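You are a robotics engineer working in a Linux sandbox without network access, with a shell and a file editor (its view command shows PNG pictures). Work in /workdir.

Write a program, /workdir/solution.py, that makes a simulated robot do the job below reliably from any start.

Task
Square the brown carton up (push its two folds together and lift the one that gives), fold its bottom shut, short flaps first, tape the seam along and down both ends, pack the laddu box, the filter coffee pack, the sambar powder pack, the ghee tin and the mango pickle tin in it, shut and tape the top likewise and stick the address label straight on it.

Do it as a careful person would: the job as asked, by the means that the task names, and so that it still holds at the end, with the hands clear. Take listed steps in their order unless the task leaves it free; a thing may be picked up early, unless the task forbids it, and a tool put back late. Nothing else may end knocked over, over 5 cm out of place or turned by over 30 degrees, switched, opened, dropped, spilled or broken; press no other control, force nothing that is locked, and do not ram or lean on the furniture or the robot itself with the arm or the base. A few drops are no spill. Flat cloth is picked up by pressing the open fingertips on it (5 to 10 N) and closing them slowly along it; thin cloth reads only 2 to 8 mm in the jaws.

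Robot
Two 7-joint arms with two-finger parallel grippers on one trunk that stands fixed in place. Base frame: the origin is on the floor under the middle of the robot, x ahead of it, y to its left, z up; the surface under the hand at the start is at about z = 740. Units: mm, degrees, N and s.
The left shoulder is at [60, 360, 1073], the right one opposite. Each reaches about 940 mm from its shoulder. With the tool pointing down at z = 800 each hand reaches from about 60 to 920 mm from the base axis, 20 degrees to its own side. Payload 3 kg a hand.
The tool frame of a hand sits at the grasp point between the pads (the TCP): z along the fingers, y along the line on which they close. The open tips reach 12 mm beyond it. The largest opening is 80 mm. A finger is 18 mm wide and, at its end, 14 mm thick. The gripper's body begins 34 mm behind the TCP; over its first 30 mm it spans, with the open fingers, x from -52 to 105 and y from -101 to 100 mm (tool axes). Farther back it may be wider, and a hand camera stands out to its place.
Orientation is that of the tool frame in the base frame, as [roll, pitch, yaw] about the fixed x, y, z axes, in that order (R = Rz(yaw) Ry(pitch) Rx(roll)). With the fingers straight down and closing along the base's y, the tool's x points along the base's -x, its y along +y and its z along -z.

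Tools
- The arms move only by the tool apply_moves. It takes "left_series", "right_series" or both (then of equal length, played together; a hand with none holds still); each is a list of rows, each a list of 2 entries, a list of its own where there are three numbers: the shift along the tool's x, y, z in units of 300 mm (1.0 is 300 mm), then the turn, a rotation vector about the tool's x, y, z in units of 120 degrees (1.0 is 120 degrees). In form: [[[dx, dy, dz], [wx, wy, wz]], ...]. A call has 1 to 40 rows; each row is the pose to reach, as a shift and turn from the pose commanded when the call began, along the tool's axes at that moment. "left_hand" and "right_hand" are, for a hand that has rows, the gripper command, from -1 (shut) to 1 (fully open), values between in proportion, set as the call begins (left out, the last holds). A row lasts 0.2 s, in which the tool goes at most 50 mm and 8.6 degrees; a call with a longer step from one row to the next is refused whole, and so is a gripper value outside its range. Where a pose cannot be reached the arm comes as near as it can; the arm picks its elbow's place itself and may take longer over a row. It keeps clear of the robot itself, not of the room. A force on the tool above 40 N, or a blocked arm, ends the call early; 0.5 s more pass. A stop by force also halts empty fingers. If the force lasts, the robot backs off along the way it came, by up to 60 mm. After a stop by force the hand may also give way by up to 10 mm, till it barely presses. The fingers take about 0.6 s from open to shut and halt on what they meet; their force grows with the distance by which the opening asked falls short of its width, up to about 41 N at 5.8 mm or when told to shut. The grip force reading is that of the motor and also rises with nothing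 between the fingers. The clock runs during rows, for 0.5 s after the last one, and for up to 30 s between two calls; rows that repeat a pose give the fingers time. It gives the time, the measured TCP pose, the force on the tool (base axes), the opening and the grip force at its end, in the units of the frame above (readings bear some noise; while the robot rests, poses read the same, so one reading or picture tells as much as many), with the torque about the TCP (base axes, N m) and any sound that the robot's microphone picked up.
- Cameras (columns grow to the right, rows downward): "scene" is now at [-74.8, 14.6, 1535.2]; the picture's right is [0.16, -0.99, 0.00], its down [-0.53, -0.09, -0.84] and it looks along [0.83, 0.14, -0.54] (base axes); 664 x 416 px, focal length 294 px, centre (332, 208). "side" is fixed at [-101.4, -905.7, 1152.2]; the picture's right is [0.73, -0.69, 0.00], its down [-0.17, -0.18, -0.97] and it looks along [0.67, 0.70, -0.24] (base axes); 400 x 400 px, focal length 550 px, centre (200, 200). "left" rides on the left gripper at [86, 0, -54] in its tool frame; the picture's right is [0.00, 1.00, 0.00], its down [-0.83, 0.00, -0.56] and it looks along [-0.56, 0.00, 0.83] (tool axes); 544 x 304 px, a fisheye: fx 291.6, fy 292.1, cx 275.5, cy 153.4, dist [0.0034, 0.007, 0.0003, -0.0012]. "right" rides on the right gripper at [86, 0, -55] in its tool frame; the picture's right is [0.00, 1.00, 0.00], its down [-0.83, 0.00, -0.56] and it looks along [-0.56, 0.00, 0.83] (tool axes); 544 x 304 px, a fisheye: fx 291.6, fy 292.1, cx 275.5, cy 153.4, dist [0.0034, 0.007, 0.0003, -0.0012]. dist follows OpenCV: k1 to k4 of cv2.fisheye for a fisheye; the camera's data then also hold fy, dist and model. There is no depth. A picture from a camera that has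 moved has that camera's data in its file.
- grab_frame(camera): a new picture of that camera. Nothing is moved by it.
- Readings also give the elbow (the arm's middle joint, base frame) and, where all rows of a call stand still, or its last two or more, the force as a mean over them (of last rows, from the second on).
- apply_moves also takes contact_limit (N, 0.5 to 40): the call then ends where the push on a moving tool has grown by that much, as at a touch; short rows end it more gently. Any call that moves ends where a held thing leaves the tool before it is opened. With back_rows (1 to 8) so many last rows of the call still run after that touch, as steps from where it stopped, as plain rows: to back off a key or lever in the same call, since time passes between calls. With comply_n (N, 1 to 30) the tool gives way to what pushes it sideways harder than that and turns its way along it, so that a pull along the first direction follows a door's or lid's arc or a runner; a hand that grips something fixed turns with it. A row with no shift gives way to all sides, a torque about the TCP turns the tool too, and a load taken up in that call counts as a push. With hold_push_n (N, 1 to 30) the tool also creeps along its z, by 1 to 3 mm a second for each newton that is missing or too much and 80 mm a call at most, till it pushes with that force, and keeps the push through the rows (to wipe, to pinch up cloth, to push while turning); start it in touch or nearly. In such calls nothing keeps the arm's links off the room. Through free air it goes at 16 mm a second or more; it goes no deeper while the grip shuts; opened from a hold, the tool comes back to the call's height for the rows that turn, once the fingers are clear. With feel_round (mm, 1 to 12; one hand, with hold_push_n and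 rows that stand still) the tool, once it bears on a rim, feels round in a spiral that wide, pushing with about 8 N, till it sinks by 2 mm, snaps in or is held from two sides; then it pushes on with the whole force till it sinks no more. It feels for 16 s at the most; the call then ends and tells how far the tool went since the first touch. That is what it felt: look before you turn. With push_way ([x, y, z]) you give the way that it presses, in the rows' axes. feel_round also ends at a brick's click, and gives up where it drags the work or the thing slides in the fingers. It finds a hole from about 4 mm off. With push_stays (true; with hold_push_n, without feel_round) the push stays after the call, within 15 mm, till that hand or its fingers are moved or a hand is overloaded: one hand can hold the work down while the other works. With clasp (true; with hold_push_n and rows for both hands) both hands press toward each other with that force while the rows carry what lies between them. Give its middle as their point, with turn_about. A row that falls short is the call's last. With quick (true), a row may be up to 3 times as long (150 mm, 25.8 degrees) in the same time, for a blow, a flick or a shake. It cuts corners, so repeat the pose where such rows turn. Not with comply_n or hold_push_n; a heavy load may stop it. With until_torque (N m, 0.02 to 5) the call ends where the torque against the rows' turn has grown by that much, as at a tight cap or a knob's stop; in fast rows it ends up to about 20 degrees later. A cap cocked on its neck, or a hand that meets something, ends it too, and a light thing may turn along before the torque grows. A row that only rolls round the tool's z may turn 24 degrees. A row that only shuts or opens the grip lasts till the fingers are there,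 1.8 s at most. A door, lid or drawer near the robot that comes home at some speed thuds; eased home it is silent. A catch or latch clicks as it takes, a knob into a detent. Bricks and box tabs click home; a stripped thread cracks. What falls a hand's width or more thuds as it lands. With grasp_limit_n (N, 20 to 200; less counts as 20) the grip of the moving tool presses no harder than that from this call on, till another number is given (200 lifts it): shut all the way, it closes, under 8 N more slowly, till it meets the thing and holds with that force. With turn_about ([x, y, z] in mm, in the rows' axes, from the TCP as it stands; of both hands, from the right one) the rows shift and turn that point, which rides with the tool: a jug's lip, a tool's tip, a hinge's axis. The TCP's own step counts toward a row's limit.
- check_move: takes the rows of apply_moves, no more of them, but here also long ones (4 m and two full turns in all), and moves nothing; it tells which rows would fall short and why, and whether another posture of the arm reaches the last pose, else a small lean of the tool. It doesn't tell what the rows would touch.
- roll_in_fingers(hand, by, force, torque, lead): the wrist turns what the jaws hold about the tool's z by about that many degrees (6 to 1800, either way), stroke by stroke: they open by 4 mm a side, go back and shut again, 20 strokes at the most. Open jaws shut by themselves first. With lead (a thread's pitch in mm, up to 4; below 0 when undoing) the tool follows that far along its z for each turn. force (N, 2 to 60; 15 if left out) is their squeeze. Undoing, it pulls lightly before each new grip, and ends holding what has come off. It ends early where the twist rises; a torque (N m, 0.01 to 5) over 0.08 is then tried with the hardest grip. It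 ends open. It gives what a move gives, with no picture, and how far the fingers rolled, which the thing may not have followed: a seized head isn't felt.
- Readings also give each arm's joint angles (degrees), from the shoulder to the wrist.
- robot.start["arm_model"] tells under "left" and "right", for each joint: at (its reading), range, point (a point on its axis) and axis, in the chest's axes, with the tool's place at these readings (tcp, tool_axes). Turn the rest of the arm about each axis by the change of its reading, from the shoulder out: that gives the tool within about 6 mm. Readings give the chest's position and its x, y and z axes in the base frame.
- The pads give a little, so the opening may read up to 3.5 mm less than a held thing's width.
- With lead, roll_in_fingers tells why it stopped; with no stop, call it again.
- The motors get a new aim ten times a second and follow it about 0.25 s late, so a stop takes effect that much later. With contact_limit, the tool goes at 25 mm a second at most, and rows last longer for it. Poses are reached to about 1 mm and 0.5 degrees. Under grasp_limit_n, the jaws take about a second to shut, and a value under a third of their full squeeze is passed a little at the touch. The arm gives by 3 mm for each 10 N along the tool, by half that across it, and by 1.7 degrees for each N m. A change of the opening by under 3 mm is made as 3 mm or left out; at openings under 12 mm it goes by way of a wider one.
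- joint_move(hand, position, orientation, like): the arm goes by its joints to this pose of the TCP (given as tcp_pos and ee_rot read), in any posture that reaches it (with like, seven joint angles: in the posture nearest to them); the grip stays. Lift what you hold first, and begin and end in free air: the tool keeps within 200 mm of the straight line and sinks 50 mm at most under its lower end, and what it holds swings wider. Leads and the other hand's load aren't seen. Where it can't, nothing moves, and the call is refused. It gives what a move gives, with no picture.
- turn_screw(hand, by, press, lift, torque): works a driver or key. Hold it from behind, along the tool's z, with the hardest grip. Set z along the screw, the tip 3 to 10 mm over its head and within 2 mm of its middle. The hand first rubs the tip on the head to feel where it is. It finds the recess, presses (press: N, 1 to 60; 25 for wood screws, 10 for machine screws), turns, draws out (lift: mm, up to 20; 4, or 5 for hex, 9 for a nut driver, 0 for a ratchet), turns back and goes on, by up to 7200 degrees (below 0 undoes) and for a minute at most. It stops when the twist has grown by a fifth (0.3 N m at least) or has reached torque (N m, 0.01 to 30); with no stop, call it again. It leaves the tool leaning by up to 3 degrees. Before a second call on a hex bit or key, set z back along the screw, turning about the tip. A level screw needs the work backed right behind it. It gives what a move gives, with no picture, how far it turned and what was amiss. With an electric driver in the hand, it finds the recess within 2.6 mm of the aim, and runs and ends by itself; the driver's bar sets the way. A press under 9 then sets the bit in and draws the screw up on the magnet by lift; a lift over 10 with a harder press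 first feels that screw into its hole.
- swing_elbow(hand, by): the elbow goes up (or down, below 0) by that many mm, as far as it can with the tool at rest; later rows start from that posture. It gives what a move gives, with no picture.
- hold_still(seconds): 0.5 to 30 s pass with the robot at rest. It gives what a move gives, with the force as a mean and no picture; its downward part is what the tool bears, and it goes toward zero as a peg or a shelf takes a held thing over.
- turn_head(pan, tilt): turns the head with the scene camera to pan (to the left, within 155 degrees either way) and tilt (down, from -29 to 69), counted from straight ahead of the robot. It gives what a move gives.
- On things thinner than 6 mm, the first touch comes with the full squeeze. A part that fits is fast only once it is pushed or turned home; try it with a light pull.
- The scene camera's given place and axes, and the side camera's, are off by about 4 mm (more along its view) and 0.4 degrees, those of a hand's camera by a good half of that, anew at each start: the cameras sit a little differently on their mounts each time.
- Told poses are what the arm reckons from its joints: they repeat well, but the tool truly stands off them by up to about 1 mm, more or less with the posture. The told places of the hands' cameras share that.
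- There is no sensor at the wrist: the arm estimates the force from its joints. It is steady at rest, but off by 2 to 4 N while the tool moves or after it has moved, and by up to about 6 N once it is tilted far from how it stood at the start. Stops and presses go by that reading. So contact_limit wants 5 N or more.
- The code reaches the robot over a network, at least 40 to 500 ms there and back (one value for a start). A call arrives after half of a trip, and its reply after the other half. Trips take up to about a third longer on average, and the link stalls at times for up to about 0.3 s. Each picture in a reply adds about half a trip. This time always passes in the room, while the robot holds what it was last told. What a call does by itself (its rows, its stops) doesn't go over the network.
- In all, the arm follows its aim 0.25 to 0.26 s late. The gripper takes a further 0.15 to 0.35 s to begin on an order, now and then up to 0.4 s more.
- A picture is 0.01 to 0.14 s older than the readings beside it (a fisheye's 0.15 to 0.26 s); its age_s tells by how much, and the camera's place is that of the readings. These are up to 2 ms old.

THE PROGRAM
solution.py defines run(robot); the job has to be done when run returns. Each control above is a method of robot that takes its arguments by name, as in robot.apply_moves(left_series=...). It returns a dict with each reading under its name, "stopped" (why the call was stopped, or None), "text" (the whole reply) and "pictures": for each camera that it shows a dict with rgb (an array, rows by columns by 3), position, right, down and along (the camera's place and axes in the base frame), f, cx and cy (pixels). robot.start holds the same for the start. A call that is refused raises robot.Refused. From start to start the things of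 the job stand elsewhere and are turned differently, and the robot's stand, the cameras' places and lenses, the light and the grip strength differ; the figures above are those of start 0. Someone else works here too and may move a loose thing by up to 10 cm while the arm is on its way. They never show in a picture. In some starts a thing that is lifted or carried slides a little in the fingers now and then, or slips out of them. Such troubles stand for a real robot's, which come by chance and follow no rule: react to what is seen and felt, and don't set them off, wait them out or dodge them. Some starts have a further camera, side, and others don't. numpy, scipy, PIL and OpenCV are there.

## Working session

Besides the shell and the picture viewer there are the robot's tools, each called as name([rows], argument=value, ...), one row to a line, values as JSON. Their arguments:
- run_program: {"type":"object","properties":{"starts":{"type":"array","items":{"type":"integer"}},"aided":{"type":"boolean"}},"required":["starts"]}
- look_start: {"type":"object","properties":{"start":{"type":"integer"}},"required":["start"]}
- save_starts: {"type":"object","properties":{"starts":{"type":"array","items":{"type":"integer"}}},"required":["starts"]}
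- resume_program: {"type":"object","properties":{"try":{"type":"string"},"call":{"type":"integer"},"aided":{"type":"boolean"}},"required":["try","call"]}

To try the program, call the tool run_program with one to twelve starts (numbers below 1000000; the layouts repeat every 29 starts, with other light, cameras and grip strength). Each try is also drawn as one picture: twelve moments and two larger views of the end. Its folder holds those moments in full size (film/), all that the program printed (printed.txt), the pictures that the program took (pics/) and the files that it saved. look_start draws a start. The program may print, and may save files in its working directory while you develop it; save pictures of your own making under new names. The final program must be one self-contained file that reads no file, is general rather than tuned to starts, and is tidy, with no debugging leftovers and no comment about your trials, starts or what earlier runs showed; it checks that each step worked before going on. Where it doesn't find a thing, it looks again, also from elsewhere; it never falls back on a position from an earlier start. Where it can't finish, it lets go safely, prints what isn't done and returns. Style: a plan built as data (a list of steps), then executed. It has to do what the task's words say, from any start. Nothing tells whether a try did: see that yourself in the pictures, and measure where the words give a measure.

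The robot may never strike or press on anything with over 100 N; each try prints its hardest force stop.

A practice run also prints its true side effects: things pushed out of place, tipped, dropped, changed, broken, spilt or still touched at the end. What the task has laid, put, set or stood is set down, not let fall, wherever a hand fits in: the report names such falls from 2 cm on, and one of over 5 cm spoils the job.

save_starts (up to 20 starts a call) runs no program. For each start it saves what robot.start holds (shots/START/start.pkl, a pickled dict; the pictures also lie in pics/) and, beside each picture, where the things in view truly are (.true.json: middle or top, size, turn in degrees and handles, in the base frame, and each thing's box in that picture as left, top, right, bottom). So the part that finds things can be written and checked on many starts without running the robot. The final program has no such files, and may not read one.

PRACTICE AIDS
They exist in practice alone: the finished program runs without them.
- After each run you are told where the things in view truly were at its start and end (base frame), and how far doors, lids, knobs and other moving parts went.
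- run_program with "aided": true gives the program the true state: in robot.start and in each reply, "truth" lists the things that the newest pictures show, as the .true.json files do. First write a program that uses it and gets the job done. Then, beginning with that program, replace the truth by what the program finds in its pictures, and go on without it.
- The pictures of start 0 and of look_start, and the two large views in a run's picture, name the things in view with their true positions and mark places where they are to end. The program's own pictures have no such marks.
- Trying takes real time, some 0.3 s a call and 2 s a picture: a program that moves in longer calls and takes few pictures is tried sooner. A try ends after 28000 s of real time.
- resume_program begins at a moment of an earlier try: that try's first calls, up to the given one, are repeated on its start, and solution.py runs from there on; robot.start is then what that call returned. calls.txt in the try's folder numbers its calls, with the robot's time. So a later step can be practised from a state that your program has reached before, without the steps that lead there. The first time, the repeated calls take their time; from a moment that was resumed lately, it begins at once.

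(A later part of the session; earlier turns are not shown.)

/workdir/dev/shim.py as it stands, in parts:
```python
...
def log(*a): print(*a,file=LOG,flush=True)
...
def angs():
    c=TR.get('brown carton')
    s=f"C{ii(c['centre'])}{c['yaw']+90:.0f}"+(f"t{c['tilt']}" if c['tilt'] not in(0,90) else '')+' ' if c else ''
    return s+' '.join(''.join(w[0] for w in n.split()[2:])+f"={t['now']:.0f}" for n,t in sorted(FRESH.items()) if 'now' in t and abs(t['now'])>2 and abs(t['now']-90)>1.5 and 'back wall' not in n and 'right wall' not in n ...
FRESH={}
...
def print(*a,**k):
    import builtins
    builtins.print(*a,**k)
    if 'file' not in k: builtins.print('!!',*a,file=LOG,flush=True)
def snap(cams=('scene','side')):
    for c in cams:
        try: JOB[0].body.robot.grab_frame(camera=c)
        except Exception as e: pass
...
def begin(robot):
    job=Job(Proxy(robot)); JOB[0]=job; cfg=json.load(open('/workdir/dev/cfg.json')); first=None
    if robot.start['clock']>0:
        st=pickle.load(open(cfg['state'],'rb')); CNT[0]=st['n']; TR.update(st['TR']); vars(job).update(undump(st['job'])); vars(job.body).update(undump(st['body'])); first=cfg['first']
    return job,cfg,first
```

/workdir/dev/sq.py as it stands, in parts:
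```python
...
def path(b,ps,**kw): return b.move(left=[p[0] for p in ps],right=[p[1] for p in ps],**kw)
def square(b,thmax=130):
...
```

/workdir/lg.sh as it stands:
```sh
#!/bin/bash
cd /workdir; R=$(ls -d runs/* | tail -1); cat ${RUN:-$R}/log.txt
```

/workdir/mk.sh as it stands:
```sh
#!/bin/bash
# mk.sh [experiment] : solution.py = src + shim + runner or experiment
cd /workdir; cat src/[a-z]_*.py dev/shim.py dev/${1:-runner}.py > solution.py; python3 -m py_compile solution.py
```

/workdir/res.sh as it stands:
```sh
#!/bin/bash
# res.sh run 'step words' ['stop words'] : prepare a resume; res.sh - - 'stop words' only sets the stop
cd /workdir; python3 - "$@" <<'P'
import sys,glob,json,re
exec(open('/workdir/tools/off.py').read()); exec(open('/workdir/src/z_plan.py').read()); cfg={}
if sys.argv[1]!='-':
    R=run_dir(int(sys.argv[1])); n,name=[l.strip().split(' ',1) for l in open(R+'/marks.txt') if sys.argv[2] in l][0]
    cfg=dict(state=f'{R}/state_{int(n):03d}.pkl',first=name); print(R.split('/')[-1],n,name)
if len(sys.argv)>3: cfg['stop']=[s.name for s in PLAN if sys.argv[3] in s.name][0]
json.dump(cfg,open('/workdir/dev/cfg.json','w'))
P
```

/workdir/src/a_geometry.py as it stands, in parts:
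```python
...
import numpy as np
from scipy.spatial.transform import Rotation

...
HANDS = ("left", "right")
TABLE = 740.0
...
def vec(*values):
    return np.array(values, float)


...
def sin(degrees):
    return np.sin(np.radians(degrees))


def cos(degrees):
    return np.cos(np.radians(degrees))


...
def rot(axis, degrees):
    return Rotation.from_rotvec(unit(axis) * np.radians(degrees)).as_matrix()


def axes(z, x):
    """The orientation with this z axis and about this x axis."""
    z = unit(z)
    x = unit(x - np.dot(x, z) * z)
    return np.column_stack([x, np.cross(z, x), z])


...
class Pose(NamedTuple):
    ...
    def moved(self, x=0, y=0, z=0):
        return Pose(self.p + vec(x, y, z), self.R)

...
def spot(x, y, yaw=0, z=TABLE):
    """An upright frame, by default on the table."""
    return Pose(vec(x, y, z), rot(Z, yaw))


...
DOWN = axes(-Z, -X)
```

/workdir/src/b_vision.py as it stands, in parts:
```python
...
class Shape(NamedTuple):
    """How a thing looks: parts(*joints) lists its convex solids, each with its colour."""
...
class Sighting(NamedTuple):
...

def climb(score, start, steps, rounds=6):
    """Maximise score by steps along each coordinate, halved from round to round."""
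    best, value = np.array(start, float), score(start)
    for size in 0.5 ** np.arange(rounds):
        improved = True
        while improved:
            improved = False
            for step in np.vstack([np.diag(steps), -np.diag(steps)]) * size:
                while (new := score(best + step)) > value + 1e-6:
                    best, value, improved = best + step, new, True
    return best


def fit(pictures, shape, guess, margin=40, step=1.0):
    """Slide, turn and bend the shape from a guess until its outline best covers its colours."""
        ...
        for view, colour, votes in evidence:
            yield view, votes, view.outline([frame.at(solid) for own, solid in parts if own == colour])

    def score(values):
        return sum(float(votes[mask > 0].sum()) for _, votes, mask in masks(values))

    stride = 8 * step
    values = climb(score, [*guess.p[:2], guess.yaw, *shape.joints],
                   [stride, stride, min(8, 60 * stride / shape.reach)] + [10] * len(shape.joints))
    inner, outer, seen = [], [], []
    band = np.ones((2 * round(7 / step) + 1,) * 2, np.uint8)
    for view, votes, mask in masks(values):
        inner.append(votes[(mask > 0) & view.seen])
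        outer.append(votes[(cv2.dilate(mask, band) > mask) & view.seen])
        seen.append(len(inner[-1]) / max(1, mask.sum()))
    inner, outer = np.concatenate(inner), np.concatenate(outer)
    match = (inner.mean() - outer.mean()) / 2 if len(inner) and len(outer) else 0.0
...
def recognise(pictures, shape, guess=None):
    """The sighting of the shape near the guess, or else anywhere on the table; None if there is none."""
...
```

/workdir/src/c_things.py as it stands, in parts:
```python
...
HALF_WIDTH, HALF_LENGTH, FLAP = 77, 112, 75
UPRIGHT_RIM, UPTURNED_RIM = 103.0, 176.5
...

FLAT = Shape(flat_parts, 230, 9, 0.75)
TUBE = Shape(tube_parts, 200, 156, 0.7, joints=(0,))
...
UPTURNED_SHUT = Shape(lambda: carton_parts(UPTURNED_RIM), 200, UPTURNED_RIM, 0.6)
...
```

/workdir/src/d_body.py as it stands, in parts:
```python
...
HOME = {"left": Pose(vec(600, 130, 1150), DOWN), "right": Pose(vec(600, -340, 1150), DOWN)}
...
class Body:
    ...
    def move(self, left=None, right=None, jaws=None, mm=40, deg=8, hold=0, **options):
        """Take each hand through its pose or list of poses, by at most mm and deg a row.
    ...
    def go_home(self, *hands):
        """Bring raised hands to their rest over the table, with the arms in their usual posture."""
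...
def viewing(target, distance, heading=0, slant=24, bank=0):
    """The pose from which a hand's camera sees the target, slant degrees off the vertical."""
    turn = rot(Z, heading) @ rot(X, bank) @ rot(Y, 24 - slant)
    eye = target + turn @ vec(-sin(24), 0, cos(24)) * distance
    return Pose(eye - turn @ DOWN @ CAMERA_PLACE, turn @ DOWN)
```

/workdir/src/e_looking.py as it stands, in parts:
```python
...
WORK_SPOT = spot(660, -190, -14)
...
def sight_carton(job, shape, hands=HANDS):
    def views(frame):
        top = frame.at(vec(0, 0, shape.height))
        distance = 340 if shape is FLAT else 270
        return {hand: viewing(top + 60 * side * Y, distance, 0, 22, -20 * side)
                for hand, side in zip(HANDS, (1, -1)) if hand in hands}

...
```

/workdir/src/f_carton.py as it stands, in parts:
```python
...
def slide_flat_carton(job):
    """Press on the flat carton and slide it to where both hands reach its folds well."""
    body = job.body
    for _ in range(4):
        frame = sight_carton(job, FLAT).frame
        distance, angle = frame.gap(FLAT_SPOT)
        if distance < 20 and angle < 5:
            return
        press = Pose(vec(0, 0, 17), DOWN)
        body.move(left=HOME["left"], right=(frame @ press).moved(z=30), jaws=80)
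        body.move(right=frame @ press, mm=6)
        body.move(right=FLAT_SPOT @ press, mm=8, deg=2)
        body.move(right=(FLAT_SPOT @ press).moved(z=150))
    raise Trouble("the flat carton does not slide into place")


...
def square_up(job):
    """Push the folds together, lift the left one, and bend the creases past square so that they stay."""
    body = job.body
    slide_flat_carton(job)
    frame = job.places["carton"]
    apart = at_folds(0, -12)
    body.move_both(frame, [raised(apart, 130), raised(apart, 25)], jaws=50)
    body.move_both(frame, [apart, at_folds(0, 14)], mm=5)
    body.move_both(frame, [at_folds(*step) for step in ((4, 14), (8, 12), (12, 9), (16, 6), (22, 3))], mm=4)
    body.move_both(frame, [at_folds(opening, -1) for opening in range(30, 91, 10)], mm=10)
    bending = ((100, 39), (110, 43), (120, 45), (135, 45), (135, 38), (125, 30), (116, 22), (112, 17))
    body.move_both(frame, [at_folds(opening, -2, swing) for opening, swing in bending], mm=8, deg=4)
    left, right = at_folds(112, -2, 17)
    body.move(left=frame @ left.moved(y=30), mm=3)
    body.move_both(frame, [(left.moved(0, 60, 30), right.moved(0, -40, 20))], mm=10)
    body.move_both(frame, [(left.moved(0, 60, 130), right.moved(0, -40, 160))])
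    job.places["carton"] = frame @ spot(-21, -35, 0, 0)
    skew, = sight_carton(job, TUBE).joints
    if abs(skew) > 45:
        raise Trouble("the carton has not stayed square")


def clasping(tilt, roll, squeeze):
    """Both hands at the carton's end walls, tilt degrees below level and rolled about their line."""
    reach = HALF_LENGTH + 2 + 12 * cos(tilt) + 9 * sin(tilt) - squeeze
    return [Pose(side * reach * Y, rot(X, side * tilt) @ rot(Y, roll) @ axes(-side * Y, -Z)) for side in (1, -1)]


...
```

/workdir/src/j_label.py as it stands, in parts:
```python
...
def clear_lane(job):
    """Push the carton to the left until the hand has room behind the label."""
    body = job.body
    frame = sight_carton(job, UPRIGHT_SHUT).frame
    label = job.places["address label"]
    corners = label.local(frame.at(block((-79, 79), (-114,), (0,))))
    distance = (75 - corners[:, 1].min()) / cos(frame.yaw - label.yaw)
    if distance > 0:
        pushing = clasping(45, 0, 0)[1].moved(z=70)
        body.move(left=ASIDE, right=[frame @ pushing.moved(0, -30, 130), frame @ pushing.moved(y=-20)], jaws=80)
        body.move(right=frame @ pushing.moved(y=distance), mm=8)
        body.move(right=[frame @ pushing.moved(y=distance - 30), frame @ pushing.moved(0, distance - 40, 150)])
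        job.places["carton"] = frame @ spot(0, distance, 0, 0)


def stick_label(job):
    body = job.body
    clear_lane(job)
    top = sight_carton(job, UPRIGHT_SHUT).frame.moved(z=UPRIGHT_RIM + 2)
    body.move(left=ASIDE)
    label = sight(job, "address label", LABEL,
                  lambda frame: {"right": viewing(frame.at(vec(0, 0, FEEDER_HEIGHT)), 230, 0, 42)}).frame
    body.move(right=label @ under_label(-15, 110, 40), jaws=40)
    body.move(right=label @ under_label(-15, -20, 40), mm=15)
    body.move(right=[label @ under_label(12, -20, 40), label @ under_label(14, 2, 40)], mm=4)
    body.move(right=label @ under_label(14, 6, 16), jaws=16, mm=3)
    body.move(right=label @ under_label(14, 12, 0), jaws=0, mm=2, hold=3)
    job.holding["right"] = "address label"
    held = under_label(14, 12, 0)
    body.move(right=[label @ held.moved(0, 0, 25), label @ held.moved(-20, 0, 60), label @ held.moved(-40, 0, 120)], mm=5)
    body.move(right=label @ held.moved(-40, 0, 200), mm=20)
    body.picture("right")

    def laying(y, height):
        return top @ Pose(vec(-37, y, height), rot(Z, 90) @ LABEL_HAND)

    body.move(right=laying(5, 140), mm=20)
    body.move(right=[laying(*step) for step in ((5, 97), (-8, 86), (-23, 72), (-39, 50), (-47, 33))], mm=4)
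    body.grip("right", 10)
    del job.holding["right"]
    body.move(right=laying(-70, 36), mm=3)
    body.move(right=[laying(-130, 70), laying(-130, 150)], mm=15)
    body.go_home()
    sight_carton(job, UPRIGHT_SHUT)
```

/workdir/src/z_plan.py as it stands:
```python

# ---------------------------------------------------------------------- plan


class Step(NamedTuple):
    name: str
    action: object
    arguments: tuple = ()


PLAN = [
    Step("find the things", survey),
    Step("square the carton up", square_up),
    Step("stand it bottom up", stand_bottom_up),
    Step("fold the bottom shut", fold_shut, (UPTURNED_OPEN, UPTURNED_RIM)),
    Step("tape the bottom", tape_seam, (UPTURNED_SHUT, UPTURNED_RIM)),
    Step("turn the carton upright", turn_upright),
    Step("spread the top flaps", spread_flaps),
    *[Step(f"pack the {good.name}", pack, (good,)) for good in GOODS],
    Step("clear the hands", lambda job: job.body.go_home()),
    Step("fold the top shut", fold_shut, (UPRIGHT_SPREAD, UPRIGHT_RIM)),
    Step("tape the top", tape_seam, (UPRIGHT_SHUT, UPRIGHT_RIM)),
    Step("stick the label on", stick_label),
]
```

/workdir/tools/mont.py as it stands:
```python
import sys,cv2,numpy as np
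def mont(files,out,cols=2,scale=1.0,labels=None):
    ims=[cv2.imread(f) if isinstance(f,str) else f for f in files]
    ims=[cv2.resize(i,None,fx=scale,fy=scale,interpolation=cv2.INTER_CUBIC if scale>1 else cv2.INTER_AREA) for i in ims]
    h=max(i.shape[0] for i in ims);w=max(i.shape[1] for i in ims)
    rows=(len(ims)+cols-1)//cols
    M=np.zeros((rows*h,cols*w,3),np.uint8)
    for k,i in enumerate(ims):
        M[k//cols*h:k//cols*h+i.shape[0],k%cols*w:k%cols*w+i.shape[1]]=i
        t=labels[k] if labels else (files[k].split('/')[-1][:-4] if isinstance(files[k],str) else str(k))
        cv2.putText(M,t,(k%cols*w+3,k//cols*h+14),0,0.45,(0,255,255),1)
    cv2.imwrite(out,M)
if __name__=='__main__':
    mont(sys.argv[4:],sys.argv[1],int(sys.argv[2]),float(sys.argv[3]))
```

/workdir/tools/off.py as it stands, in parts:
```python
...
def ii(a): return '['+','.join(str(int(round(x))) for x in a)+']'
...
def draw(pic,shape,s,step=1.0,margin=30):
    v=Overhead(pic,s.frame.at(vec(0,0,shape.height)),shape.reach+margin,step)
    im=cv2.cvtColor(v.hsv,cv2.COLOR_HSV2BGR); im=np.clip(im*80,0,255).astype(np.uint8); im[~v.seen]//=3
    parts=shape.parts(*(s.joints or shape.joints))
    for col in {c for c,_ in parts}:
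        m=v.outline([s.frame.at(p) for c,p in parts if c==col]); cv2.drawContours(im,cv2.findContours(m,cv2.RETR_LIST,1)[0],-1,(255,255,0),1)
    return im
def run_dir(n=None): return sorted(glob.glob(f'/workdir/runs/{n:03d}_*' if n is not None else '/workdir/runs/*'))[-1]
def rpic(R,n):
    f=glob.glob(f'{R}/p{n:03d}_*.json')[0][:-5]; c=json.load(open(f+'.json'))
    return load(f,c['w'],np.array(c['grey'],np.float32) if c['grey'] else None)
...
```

```bash
cd /workdir; for r in runs/02[4-9]* runs/03[0-3]*; do if grep -q "^#1 " $r/log.txt 2>/dev/null; then echo $r; head -20 $r/log.txt | sed 's/ q\[[^]]*\]//g' | cut -c1-170; fi; done | tail -22; tail -1 runs/048*/calls.txt; ls runs/048*/ | tr '\n' ' '
```

```text
runs/027_start19
#1  L[714,66,854] w50.1 R[715,-346,854] w50.1 | C[715, -65, 742] y-90 t0 lw=2 
#3  L[715,66,769] R[716,-346,769] | C[715, -65, 742] y-90 t0 lw=2 
#4  L[715,67,754] R[715,-346,754] | C[715, -65, 742] y-90 t0 lw=2 
#5  L[718,54,754] e[3,14,0]/1 F[-1,25,2] R[716,-334,754] e[0,-14,0]/1 F[-1,-25,1] | C[717, -65, 742] y-90 t0 lw=2 
#6  L[715,48,809] e[0,4,-1]/0 F[0,8,0] R[715,-333,772] e[0,-3,-1]/0 F[-1,-7,-2] | C[715, -67, 770] y-90 t14 lw=22 
#7  L[694,-53,876] R[694,-339,878] | C[694, -156, 805] y-90 t34 lw=93 
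#8  L[696,-76,903] e[2,5,0]/0 F[-1,10,-1] R[695,-261,902] e[1,-5,1]/1 F[0,-13,-1] | C[696, -166, 821] y-90 t47 lw=135 
#9  L[694,-26,811] R[694,-242,905] F[-2,-1,5] | C[694, -145, 776] y-90 t18 lw=115 
#10  L[694,-12,812] | C[694, -154, 742] y-90 t0 lw=102 
#11  L[694,4,811] | C[694, -154, 742] y-90 t0 lw=102 
#12  L[694,33,841] R[694,-283,924] | C[694, -154, 742] y-90 t0 lw=81 
#14  L[694,-16,860] e[0,-1,3]/1 F[1,-5,12] w30.0 R[694,-316,857] F[-2,4,-1] w30.0 | C[694, -154, 742] y-90 t0 lw=81 
#15  L[696,-40,857] e[2,6,0]/0 F[-1,9,1] R[694,-291,858] e[1,-4,1]/0 F[-4,-4,-1] | C[695, -164, 742] y-90 t0 lw=90 
#16  L[667,6,937] e[2,5,-1]/0 F[-2,6,-2] R[666,-246,937] e[1,-5,-1]/0 F[-3,-5,-3] | C[666, -120, 821] y-90 t0 lw=90 
#17  L[734,-6,898] e[2,5,-2]/0 F[1,7,0] R[672,-250,899] e[0,-4,-1]/0 F[-6,-4,-3] | C[590, -100, 898] y-104 t89 lw=90 
#18  L[733,-7,873] e[2,5,-1]/0 F[2,5,0] R[673,-251,874] e[0,-4,0]/0 F[-5,-3,-2] | C[590, -101, 872] y-104 t89 lw=90 
#19  L[733,-7,866] e[2,5,1]/0 F[0,6,3] R[673,-251,866] e[0,-4,1]/0 F[-4,-4,-1] | C[590, -101, 866] y-104 t90 lw=90 
#20  L[737,13,865] R[667,-271,866] F[-4,4,-1] | C[590, -101, 866] y-104 t90 lw=90 
#21  L[742,77,1093] R[640,-329,1093] F[-4,3,2] | C[590, -101, 866] y-104 t90 lw=90 
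[ 664.5 -119.5  866. ] -14.0
47 86.3 s grab_frame
calls.txt film film.png log.txt marks.txt p004_left.json p004_left.png p005_right.json p005_right.png p007_left.json p007_left.png p008_right.json p008_right.png p014_left.json p014_left.png p015_right.json p015_right.png p017_left.json p017_left.png p018_right.json p018_right.png p028_left.json p028_left.png p029_right.json p029_right.png p031_left.json p031_left.png p032_right.json p032_right.png p044_left.json p044_left.png p045_right.json p045_right.png p046_scene.json p046_scene.png p047_side.json p047_side.png pics printed.txt solution.py state_000.pkl state_005.pkl state_029.pkl state_042.pkl truth_004.json truth_005.json truth_007.json truth_008.json truth_014.json truth_015.json truth_017.json truth_018.json truth_028.json truth_029.json truth_031.json truth_032.json truth_044.json truth_045.json truth_046.json truth_047.json 
```

```bash
cd /workdir; python3 - <<'E'
s=open('src/f_carton.py').read()
s=s[:s.index('def clasping')]+'''def at_end_wall(side, tilt, roll, squeeze):
    """Fingertips at an end wall, the hand tilt degrees below level and rolled about its own axis."""
    reach = HALF_LENGTH + 2 + 12 * cos(tilt) + 9 * sin(tilt) - squeeze
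    return Pose(side * reach * Y, rot(X, side * tilt) @ rot(Y, roll) @ axes(-side * Y, -Z))


def turn_over(job, hold, landing, angle, opening, squeeze, right_ahead=0):
    """Clasp the carton at the frame hold, roll it by the angle, and set it down with that frame at landing.

    With the right hand rolled 90 degrees ahead, its fingers lie one above the other and keep a tube square.
    """
    body = job.body
    low, level = (30, 0 if right_ahead else 30), (10 * (angle == 180),) * 2

    def carry(*steps, **options):
        ways = [[frame @ at_end_wall(side, tilts[side < 0], roll + right_ahead * (side < 0), push)
                 for frame, tilts, roll, push in steps] for side in (1, -1)]
        body.move(*ways, **options)

    carry((hold.moved(z=170), (55, 45), 0, -50), (hold.moved(z=70), low, 0, -35), (hold, low, 0, -22), jaws=opening, mm=25)
    carry((hold, low, 0, squeeze), mm=4)
    aloft = landing.level(TABLE + 190)
    carry((hold.moved(z=25), low, 0, squeeze), (aloft, level, 0, squeeze), mm=10, deg=3)
    carry(*[(aloft, level, roll, squeeze) for roll in range(45, angle + 1, 45)], mm=15)
    carry((landing.moved(z=10), level, angle, squeeze), mm=12)
    carry((landing.moved(z=-1), level, angle, squeeze), mm=2)
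    carry((landing, level, angle, -20), mm=5)
    carry((landing.moved(z=50), (20, 20), angle, -60), (landing.level(1100), (50, 50), angle - 90, -90))
    body.go_home()


def stand_bottom_up(job):
    found = sight_carton(job, TUBE)
    hold = found.frame @ spot(-22, 0.35 * found.joints[0], 0, 112)
    turn_over(job, hold, WORK_SPOT @ spot(33, 0, 0, 125.5 + 22), 90, 30, 6, right_ahead=90)
    job.places["carton"] = WORK_SPOT


def turn_upright(job):
    hold = sight_carton(job, UPTURNED_SHUT).frame @ spot(0, 0, 0, UPTURNED_RIM + 2 - 75)
    turn_over(job, hold, WORK_SPOT @ spot(0, 0, 0, 75), 180, 40, 10)
    job.places["carton"] = WORK_SPOT
'''
s=s.replace("(120, 45), (135, 45), (135, 38), (125, 30), (116, 22), (112, 17))","(120, 45), (135, 47), (146, 49), (138, 40), (127, 30), (118, 22), (112, 17))")
s=s.replace("frame @ spot(-21, -35, 0, 0)","frame @ spot(-21, -10, 0, 0)")
s=s.replace("press = Pose(vec(0, 0, 17), DOWN)","press = Pose(vec(0, 0, 19), DOWN)")
open('src/f_carton.py','w').write(s)
s=open('src/j_label.py').read()
s=s.replace("clasping(45, 0, 0)[1]","at_end_wall(-1, 45, 0, 0)")
open('src/j_label.py','w').write(s)
s=open('src/c_things.py').read()
s=s.replace("FLAT = Shape(flat_parts, 230, 9, 0.75)","FLAT = Shape(flat_parts, 230, 9, 0.68)")
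open('src/c_things.py','w').write(s)
E
./mk.sh; ./res.sh 48 'square the' 'turn the carton upright'
cat > /tmp/t8.py <<'E'
exec(open('/workdir/tools/off.py').read())
R=run_dir(48); ims=[]
for ns,shape,g in (((17,18),FLAT,spot(683,-150,-9)),((28,29),TUBE,spot(662,-155,-9.5))):
    P=[rpic(R,n) for n in ns]; f=recognise(P,shape,g)
    for p in P:
        ims.append(draw(p,shape,f,1.3)); h=fit([p],shape,g); print(h.frame.p,h.frame.yaw,h.joints,h.match)
mont(ims,'/workdir/v/a.png',4,1)
E
python3 /tmp/t8.py
```

```text
048_start19 5 square the carton up
[ 688.  -149.8  740. ] -8.739130434782608 () 0.88539684
[ 681.  -149.2  740. ] -8.739130434782608 () 0.9397357
[ 667.  -155.2  740. ] -10.475 (np.float64(-25.0),) 0.8317336
[ 659.  -160.2  740. ] -8.9 (np.float64(-26.875),) 0.9269853
```

View /workdir/v/a.png

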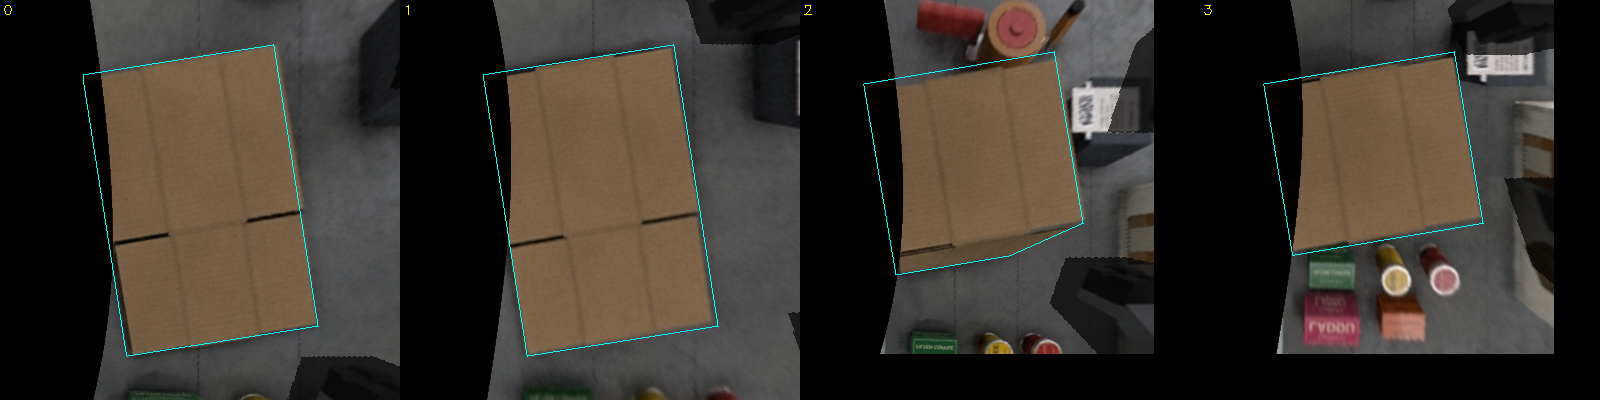

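resume_program(try="048_start19", call=5, aided=true)

```text
start 19: the program ran to its end; ended at 88 s after 45 calls; force stops 0; side effects: none; picture: runs/049_start19/film.png
truly, at the start (base frame, mm): brown carton middle [715.0, -65.0, 742.0], turned -90.0 degrees; laddu box middle [630.0, 240.0, 757.0], turned 2.0 degrees; brown carton inside top [670.0, -65.0, 818.0], turned -90.0 degrees; filter coffee pack middle [630.0, 130.0, 758.0], turned 2.0 degrees; sambar powder pack middle [775.0, 240.0, 755.0], turned 2.0 degrees; ghee tin middle [755.0, 135.0, 760.0], turned -90.0 degrees; mango pickle tin middle [850.0, 135.0, 760.0], turned -90.0 degrees; address label middle [920.0, -310.0, 815.0], turned -90.0 degrees; brown carton back bottom flap middle [626.0, -215.0, 751.0], turned to 0.0 degrees (shut 90.0, open 0.0); brown carton right bottom flap middle [630.0, -250.0, 744.0], turned to -0.0 degrees (shut 90.0, open 0.0); brown carton back wall middle [715.0, -215.0, 751.0], turned to 178.0 degrees (shut 90.0, open 0.0); brown carton right wall middle [715.0, -251.0, 744.0], turned to 2.0 degrees (shut 90.0, open 0.0); brown carton back top flap middle [804.0, -215.0, 751.0], turned to 0.0 degrees (shut 90.0, open 0.0); brown carton front bottom flap middle [626.0, -65.0, 742.0], turned to 0.0 degrees (shut 90.0, open 0.0); brown carton left bottom flap middle [630.0, -30.0, 748.0], turned to 0.0 degrees (shut 90.0, open 0.0); red tape gun middle [744.0, -496.0, 769.0], turned 10.0 degrees
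truly, at the end (base frame, mm): brown carton middle [684.0, -126.0, 742.0], turned -97.0 degrees; laddu box middle [630.0, 240.0, 757.0], turned 2.0 degrees; brown carton inside top [640.0, -120.0, 818.0], turned -97.0 degrees; filter coffee pack middle [630.0, 130.0, 758.0], turned 2.0 degrees; sambar powder pack middle [775.0, 240.0, 755.0], turned 2.0 degrees; ghee tin middle [755.0, 135.0, 760.0], turned -90.0 degrees; mango pickle tin middle [850.0, 135.0, 760.0], turned -90.0 degrees; address label middle [920.0, -310.0, 815.0], turned -90.0 degrees; brown carton back wall middle [674.0, -211.0, 869.0], turned to 124.9 degrees (shut 90.0, open 0.0); brown carton back bottom flap middle [585.0, -200.0, 868.0], turned to 0.1 degrees (shut 90.0, open 0.0); brown carton back top flap middle [762.0, -222.0, 868.0], turned to 0.1 degrees (shut 90.0, open 0.0); brown carton left bottom flap middle [609.0, -47.0, 806.0], turned to -0.0 degrees (shut 90.0, open 0.0); brown carton left wall middle [693.0, -58.0, 806.0], turned to 55.1 degrees (shut 90.0, open 0.0); brown carton right wall middle [665.0, -279.0, 804.0], turned to 55.1 degrees (shut 90.0, open 0.0); brown carton right bottom flap middle [581.0, -268.0, 804.0], turned to 0.2 degrees (shut 90.0, open 0.0); brown carton right top flap middle [749.0, -290.0, 804.0], turned to 0.0 degrees (shut 90.0, open 0.0)
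truly, parts that move: brown carton back bottom flap turns from 90 (shut) to 0 (open) degrees: 0 at the start, 0 to 0.1 on the way, 0.1 at the end; brown carton right bottom flap turns from 90 (shut) to 0 (open) degrees: -0 at the start, -0 to 0.2 on the way, 0.2 at the end; brown carton back wall turns from 90 (shut) to 0 (open) degrees: 178 at the start, 64.5 to 178 on the way, 124.9 at the end; brown carton right wall turns from 90 (shut) to 0 (open) degrees: 2 at the start, 2 to 115.5 on the way, 55.1 at the end; brown carton back top flap turns from 90 (shut) to 0 (open) degrees: 0 at the start, 0 to 0.1 on the way, 0.1 at the end; brown carton front bottom flap turns from 90 (shut) to 0 (open) degrees: 0 at the start, 0 to 0 on the way, 0 at the end; brown carton left bottom flap turns from 90 (shut) to 0 (open) degrees: 0 at the start, 0 to 0 on the way, -0 at the end; brown carton left wall turns from 90 (shut) to 0 (open) degrees: 2 at the start, 2 to 115.5 on the way, 55.1 at the end
```

```bash
cd /workdir; ./lg.sh | cut -c1-200 | tail -n +12
```

```text
#19 L[713,54,779] w50.1 R[652,-354,780] w50.1 | C[715,-65,742]0  
#20 L[714,42,754] e[4,14,0]/1 F[1,26,3] q[13,59,17,77,-22,47,-62] R[654,-341,755] e[-1,-13,1]/1 F[-5,-27,1] q[3,39,-1,115,0,26,-78] | C[715,-65,742]0  
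#21 L[710,32,810] e[1,4,0]/0 F[1,8,1] R[652,-344,772] e[-1,-3,-1]/0 F[0,-8,-3] | C[715,-65,742]0 lw=21 
#22 L[668,-101,876] R[626,-384,877] | C[715,-65,742]0 lw=92 
#23 L[673,-74,812] R[640,-288,905] F[-2,-2,3] | C[715,-65,742]0 lw=116 
#24 L[677,-45,812] | C[715,-65,742]0 lw=103 
#25 L[681,-15,841] R[634,-328,924] | C[715,-65,742]0 lw=83 
#26 L[682,-15,942] R[634,-328,1064] | C[715,-65,742]0 lw=83 
#27 L[643,-31,1078] R[644,-283,1077] | C[715,-65,742]0 lw=83 
   see TUBE [655,-214] -7.8 [-9] m0.81 s0.87 err[  0.3 -10.3] 1.2
#30 L[638,-89,1077] R[637,-341,1076] | C[656,-204,742]-9 lw=83 
   see TUBE [655,-206] -8.1 [-20] m0.85 s0.87 err[-0.4 -2.6] 0.9
=== stand it bottom up @32 t=54 real=64
#33 L[638,-80,1077] R[638,-333,1077] | C[656,-204,742]-9 lw=83 
   see TUBE [656,-207] -8.3 [-19] m0.87 s0.88 err[ 0.7 -2.6] 0.7
#36 L[655,-61,852] w30.0 R[611,-356,852] F[-3,4,-4] w30.0 | C[656,-204,742]-9 lw=83 
#37 L[654,-83,853] e[3,6,1]/0 F[1,9,-2] R[616,-334,853] e[0,-5,1]/0 F[-6,-5,1] | C[654,-212,742]-8  
#38 L[723,-78,929] e[2,3,-1]/0 F[1,4,-3] R[662,-317,931] F[-7,-1,-3] | C[708,-185,797]-11t12 lw=72 
#39 L[721,-82,931] R[663,-314,930] F[-3,3,-1] | C[687,-155,742]-4 lw=71 
#40 L[720,-87,909] e[-1,-5,12]/1 F[-1,-10,22] q[-8,82,56,61,41,63,-29] R[662,-314,898] F[-5,4,-3] | C[687,-155,742]-4 lw=68 
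#41 L[721,-81,886] R[662,-314,886] F[-3,3,-1] | C[684,-126,742]-7 lw=55 
#42 L[727,-56,888] R[657,-339,888] F[-3,4,-2] | C[684,-126,742]-7 lw=55 
#43 L[745,14,1099] R[639,-410,1099] | C[684,-126,742]-7 lw=55 
#44 Jl [16,4,8,101,0,74,24] 
#45 Jr [-1,-4,3,111,0,72,2] 
=== fold the bottom shut @45 t=84 real=92
#46 L[642,-63,1173] R[642,-315,1172] | C[684,-126,742]-7 lw=55 
   see UPTURNED_OPEN NONE [('[638,-191]', 0.33, np.float64(0.94)), ('[639,-193]', 0.38, np.float64(0.95))]
FAIL Trouble('the carton does not look as it should')
```

```bash
cd /workdir; cat > dev/x2.py <<'E'
def run(robot):
    job,cfg,first=begin(robot); body=job.body
    hold=spot(656,-204,-9)@spot(-22,-7,0,112)
    def carry(*steps, **options):
        ways = [[frame @ at_end_wall(side, tilts[side < 0], roll + 90 * (side < 0), push) for frame, tilts, roll, push in steps] for side in (1, -1)]
        body.move(*ways, **options); snap(('side',)); log('   ',angs(),ii(FRESH['brown carton left wall']['centre']) if 'brown carton left wall' in FRESH else '')
    low=(30,0)
    carry((hold.moved(z=170), (55, 45), 0, -50), (hold.moved(z=70), low, 0, -35), (hold, low, 0, -22), jaws=30, mm=25)
    carry((hold, low, 0, 6), mm=4)
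    carry((hold.moved(z=10), low, 0, 6), mm=4)
    carry((hold.moved(z=25), low, 0, 6), mm=10)
    carry((hold.moved(z=70), low, 0, 6), mm=10)
    for t in (20,10,0): carry((hold.moved(z=70), (t,0), 0, 6), deg=3)
E
./mk.sh x2; ./res.sh 49 'stand it'
```

```text
049_start19 32 stand it bottom up
```

resume_program(try="049_start19", call=32, aided=true)

```text
start 19: the program ran to its end; ended at 71 s after 16 calls; force stops 0; side effects: none; picture: runs/050_start19/film.png
truly, at the start (base frame, mm): brown carton middle [715.0, -65.0, 742.0], turned -90.0 degrees; laddu box middle [630.0, 240.0, 757.0], turned 2.0 degrees; brown carton inside top [670.0, -65.0, 818.0], turned -90.0 degrees; filter coffee pack middle [630.0, 130.0, 758.0], turned 2.0 degrees; sambar powder pack middle [775.0, 240.0, 755.0], turned 2.0 degrees; ghee tin middle [755.0, 135.0, 760.0], turned -90.0 degrees; mango pickle tin middle [850.0, 135.0, 760.0], turned -90.0 degrees; address label middle [920.0, -310.0, 815.0], turned -90.0 degrees; brown carton back bottom flap middle [626.0, -215.0, 751.0], turned to 0.0 degrees (shut 90.0, open 0.0); brown carton right bottom flap middle [630.0, -250.0, 744.0], turned to -0.0 degrees (shut 90.0, open 0.0); brown carton back wall middle [715.0, -215.0, 751.0], turned to 178.0 degrees (shut 90.0, open 0.0); brown carton right wall middle [715.0, -251.0, 744.0], turned to 2.0 degrees (shut 90.0, open 0.0); brown carton back top flap middle [804.0, -215.0, 751.0], turned to 0.0 degrees (shut 90.0, open 0.0); brown carton front bottom flap middle [626.0, -65.0, 742.0], turned to 0.0 degrees (shut 90.0, open 0.0); brown carton left bottom flap middle [630.0, -30.0, 748.0], turned to 0.0 degrees (shut 90.0, open 0.0); red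 tape gun middle [744.0, -496.0, 769.0], turned 10.0 degrees
truly, at the end (base frame, mm): brown carton middle [662.0, -166.0, 742.0], turned -100.0 degrees; laddu box middle [630.0, 240.0, 757.0], turned 2.0 degrees; brown carton inside top [618.0, -158.0, 818.0], turned -100.0 degrees; filter coffee pack middle [630.0, 130.0, 758.0], turned 2.0 degrees; sambar powder pack middle [775.0, 240.0, 755.0], turned 2.0 degrees; ghee tin middle [755.0, 135.0, 760.0], turned -90.0 degrees; mango pickle tin middle [850.0, 135.0, 760.0], turned -90.0 degrees; address label middle [920.0, -310.0, 815.0], turned -90.0 degrees; brown carton left wall middle [677.0, -75.0, 817.0], turned to 74.8 degrees (shut 90.0, open 0.0); brown carton right wall middle [640.0, -295.0, 816.0], turned to 74.8 degrees (shut 90.0, open 0.0); brown carton back wall middle [655.0, -204.0, 890.0], turned to 105.2 degrees (shut 90.0, open 0.0); brown carton left bottom flap middle [594.0, -61.0, 817.0], turned to 0.0 degrees (shut 90.0, open 0.0); brown carton right bottom flap middle [556.0, -281.0, 815.0], turned to 0.0 degrees (shut 90.0, open 0.0); brown carton back bottom flap middle [568.0, -190.0, 890.0], turned to 0.0 degrees (shut 90.0, open 0.0); brown carton left top flap middle [761.0, -89.0, 817.0], turned to 0.0 degrees (shut 90.0, open 0.0); brown carton right top flap middle [724.0, -310.0, 815.0], turned to 0.0 degrees (shut 90.0, open 0.0)
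truly, parts that move: brown carton back bottom flap turns from 90 (shut) to 0 (open) degrees: 0 at the start, 0 to 0 on the way, 0 at the end; brown carton right bottom flap turns from 90 (shut) to 0 (open) degrees: -0 at the start, -0 to -0 on the way, 0 at the end; brown carton back wall turns from 90 (shut) to 0 (open) degrees: 178 at the start, 64.5 to 178 on the way, 105.2 at the end; brown carton right wall turns from 90 (shut) to 0 (open) degrees: 2 at the start, 2 to 115.5 on the way, 74.8 at the end; brown carton back top flap turns from 90 (shut) to 0 (open) degrees: 0 at the start, 0 to 0 on the way, 0 at the end; brown carton front bottom flap turns from 90 (shut) to 0 (open) degrees: 0 at the start, 0 to 0 on the way, 0 at the end; brown carton left bottom flap turns from 90 (shut) to 0 (open) degrees: 0 at the start, 0 to 0 on the way, 0 at the end; brown carton left wall turns from 90 (shut) to 0 (open) degrees: 2 at the start, 2 to 115.5 on the way, 74.8 at the end
```

```bash
cd /workdir; ./lg.sh | cut -c1-200; R=$(ls -d runs/* | tail -1); python3 tools/mont.py v/a.png 4 1 $R/p0*_side.png
```

```text
#33 L[656,-58,853] F[-4,-2,-1] w30.0 R[609,-353,852] F[-3,4,0] w30.0 | C[656,-204,742]-9 lw=83 
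    C[656,-204,742]-9 lw=83 [671,-103,818]
#35 L[656,-80,853] e[3,6,1]/0 F[0,9,1] R[614,-331,853] e[0,-5,1]/0 F[-6,-5,0] | C[655,-209,742]-9  
    C[655,-209,742]-9  [672,-99,819]
#37 L[655,-81,862] e[3,5,0]/0 F[1,9,0] R[614,-332,862] e[-1,-6,0]/0 F[-4,-5,-3] | C[655,-210,746]-9t2 lw=87 
    C[655,-210,746]-9t2 lw=87 [672,-100,819]
#39 L[655,-82,877] e[3,4,0]/0 F[1,8,-1] R[614,-331,877] e[-1,-5,0]/0 F[-5,-6,-3] | C[655,-209,754]-9t6 lw=83 
    C[655,-209,754]-9t6 lw=83 [672,-100,819]
#41 L[652,-86,923] R[614,-326,922] F[-2,4,-3] | C[662,-166,742]-10 lw=75 
    C[662,-166,742]-10 lw=75 [677,-75,817]
#43 L[652,-86,923] R[614,-326,922] F[-3,5,-3] | C[662,-166,742]-10 lw=75 
    C[662,-166,742]-10 lw=75 [677,-75,817]
#45 L[653,-87,923] R[614,-326,922] F[-2,4,-2] | C[662,-166,742]-10 lw=75 
    C[662,-166,742]-10 lw=75 [677,-75,817]
#47 L[652,-89,923] R[614,-326,922] F[-3,4,-2] | C[662,-166,742]-10 lw=75 
    C[662,-166,742]-10 lw=75 [677,-75,817]
```

View /workdir/v/a.png

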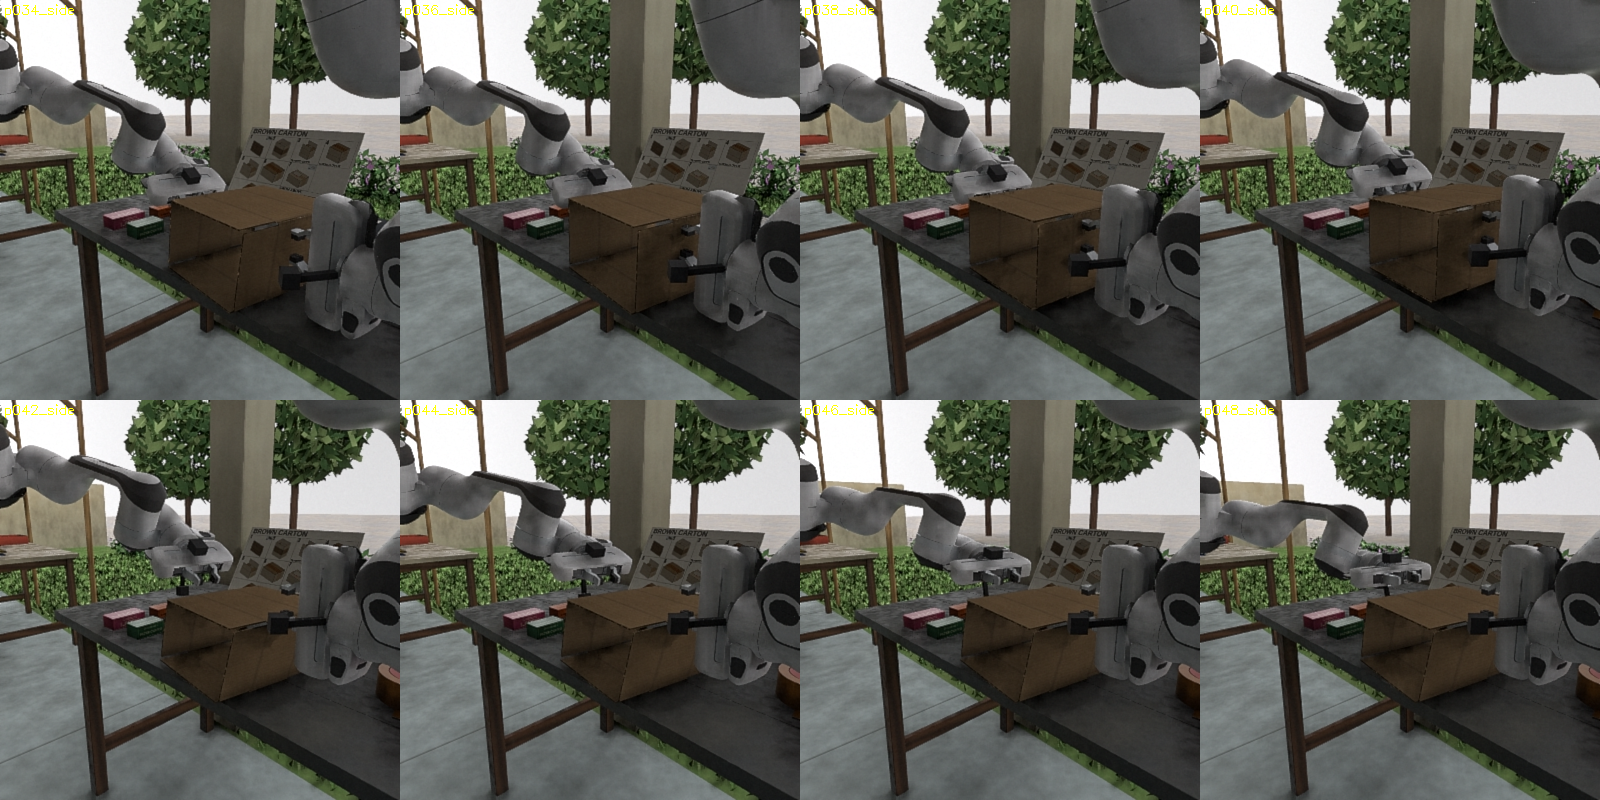

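```bash
cd /workdir; python3 - <<'E'
s=open('src/b_vision.py').read()
a=s.index('def climb'); b=s.index('def fit')
s=s[:a]+'''def climb(score, start, steps):
    """Maximise score, starting anew with ever smaller steps."""
    best = np.array(start, float)
    for size in (1, -0.4, 0.15):
        simplex = np.vstack([np.zeros(len(best)), np.eye(len(best)) * size])
        options = {"initial_simplex": simplex, "xatol": abs(size) / 12, "fatol": np.inf}
        best = best + steps * minimize(lambda shift: -score(best + steps * shift), simplex[0],
                                       method="Nelder-Mead", options=options).x
    return best


'''+s[b:]
s=s.replace('''                   [stride, stride, min(8, 60 * stride / shape.reach)] + [10] * len(shape.joints))''','''                   vec(stride, stride, min(8, 60 * stride / shape.reach), *[12] * len(shape.joints)))''')
open('src/b_vision.py','w').write(s)
s=open('src/a_geometry.py').read()
s=s.replace('from scipy.spatial','from scipy.optimize import minimize\nfrom scipy.spatial')
open('src/a_geometry.py','w').write(s)
s=open('src/d_body.py').read()
s=s.replace('rot(Y, 24 - slant)','rot(Y, 30 - slant)').replace('vec(-sin(24), 0, cos(24))','vec(-sin(30), 0, cos(30))')
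open('src/d_body.py','w').write(s)
s=open('src/e_looking.py').read()
s=s.replace('distance = 340 if shape is FLAT else 270','distance = {FLAT: 380, TUBE: 330}.get(shape, 290)').replace('distance, 0, 22, -20 * side','distance, 0, 24, -20 * side')
open('src/e_looking.py','w').write(s)
s=open('src/f_carton.py').read()
s=s[:s.index('def turn_over')]+'''def shove(job, distance):
    """Push the carton along its seam, to the left or, below 0, to the right."""
    body, frame, side = job.body, job.places["carton"], -1 if distance > 0 else 1
    pushing = at_end_wall(side, 45, 0, 0).moved(z=65)
    hand, other = HANDS[::side]
    body.move(**{hand: [frame @ pushing.moved(0, 45 * side, 150), frame @ pushing.moved(y=25 * side)],
                 other: HOME[other].moved(y=-120 * side)}, jaws=60)
    body.move(**{hand: frame @ pushing.moved(y=distance)}, mm=8)
    body.move(**{hand: [frame @ pushing.moved(y=distance + 25 * side), frame @ pushing.moved(0, distance + 45 * side, 200)]})
    job.places["carton"] = frame @ spot(0, distance, 0, 0)


def turn_over(job, hold, landing, angle, tilt, opening, squeeze, left_ahead=0):
    """Clasp the carton at the frame hold, roll it by the angle, and set it down with that frame at landing.

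    With the left hand rolled 90 degrees ahead, its fingers lie one above the other and keep a tube square.
    """
    body = job.body

    def carry(*steps, **options):
        body.move(*[[frame @ at_end_wall(side, slope, roll + left_ahead * (side > 0), push)
                     for frame, slope, roll, push in steps] for side in (1, -1)], **options)

    carry((hold.moved(z=190), 50, 0, -50), (hold.moved(z=70), tilt, 0, -25), (hold, tilt, 0, -18), jaws=opening, mm=25)
    carry((hold, tilt, 0, squeeze), mm=4)
    aloft = landing.level(TABLE + 190)
    carry((hold.moved(z=25), tilt, 0, squeeze), (aloft, tilt, 0, squeeze), mm=10, deg=3)
    carry(*[(aloft, tilt, roll, squeeze) for roll in range(45, angle + 1, 45)], mm=15)
    carry((landing.moved(z=10), tilt, angle, squeeze), mm=12)
    carry((landing.moved(z=-1), tilt, angle, squeeze), mm=2)
    carry((landing, tilt, angle, -15), mm=5)
    carry((landing.moved(z=50), 15, angle, -45), (landing.level(1100), 50, angle - 90, -90))
    body.go_home()


def stand_bottom_up(job):
    found = sight_carton(job, TUBE)
    aside = WORK_SPOT.p[1] - 10 - found.frame.p[1] - found.joints[0] / 2
    if abs(aside) > 25:
        shove(job, aside)
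        found = sight_carton(job, TUBE)
    hold = found.frame @ spot(-22, 0.6 * found.joints[0], 0, 115)
    turn_over(job, hold, WORK_SPOT @ spot(36, 0, 0, 125.5 + 22), 90, 0, 30, 7, left_ahead=90)
    job.places["carton"] = WORK_SPOT


def turn_upright(job):
    hold = sight_carton(job, UPTURNED_SHUT).frame @ spot(0, 0, 0, UPTURNED_RIM + 2 - 75)
    turn_over(job, hold, WORK_SPOT @ spot(0, 0, 0, 75), 180, 7, 40, 10)
    job.places["carton"] = WORK_SPOT
'''
s=s.replace("frame @ spot(-21, -10, 0, 0)","frame @ spot(-21, -35, 0, 0)")
open('src/f_carton.py','w').write(s)
s=open('src/j_label.py').read()
a=s.index('        pushing = at_end'); b=s.index('def stick_label')
s=s[:a]+'        shove(job, distance)\n\n\n'+s[b:]
s=s.replace('''label."""
    body = job.body
    frame''','''label."""
    frame''')
open('src/j_label.py','w').write(s)
E
cat > /tmp/t8.py <<'E'
exec(open('/workdir/tools/off.py').read())
R=run_dir(49); print(sorted(os.path.basename(f) for f in glob.glob(R+'/p*.png')))
for ns,shape,g in (((28,29),TUBE,spot(662,-155,-9.5)),((28,29),TUBE,spot(682,-255,-19.5)),((31,32),TUBE,spot(662,-155,-9.5)),((17,18),FLAT,spot(620,-100,9))):
    t=time.time(); P=[rpic(R,n) for n in ns]; f=recognise(P,shape,g); print(f.frame.p,f.frame.yaw,f.joints,f.match,time.time()-t)
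E
python3 /tmp/t8.py; ./mk.sh; ./res.sh 49 'stand it' 'turn the carton up'
```

```text
['p007_left.png', 'p008_right.png', 'p014_left.png', 'p015_right.png', 'p017_left.png', 'p018_right.png', 'p028_left.png', 'p029_right.png', 'p031_left.png', 'p032_right.png', 'p034_left.png', 'p035_right.png', 'p047_left.png', 'p048_right.png', 'p049_scene.png', 'p050_side.png']
[ 655.8 -207.6  740. ] -8.517785423872722 (np.float64(-15.906080952183052),) 0.8678752 0.15268397331237793
[ 655.1 -207.5  740. ] -8.315227074568144 (np.float64(-15.938087306621789),) 0.8565402 0.1294877529144287
[ 654.6 -205.9  740. ] -8.322446145918574 (np.float64(-20.358019604657752),) 0.84310925 0.12250685691833496
[ 682.6 -150.   740. ] -8.705016163956515 () 0.84245384 0.13790106773376465
049_start19 32 stand it bottom up
```

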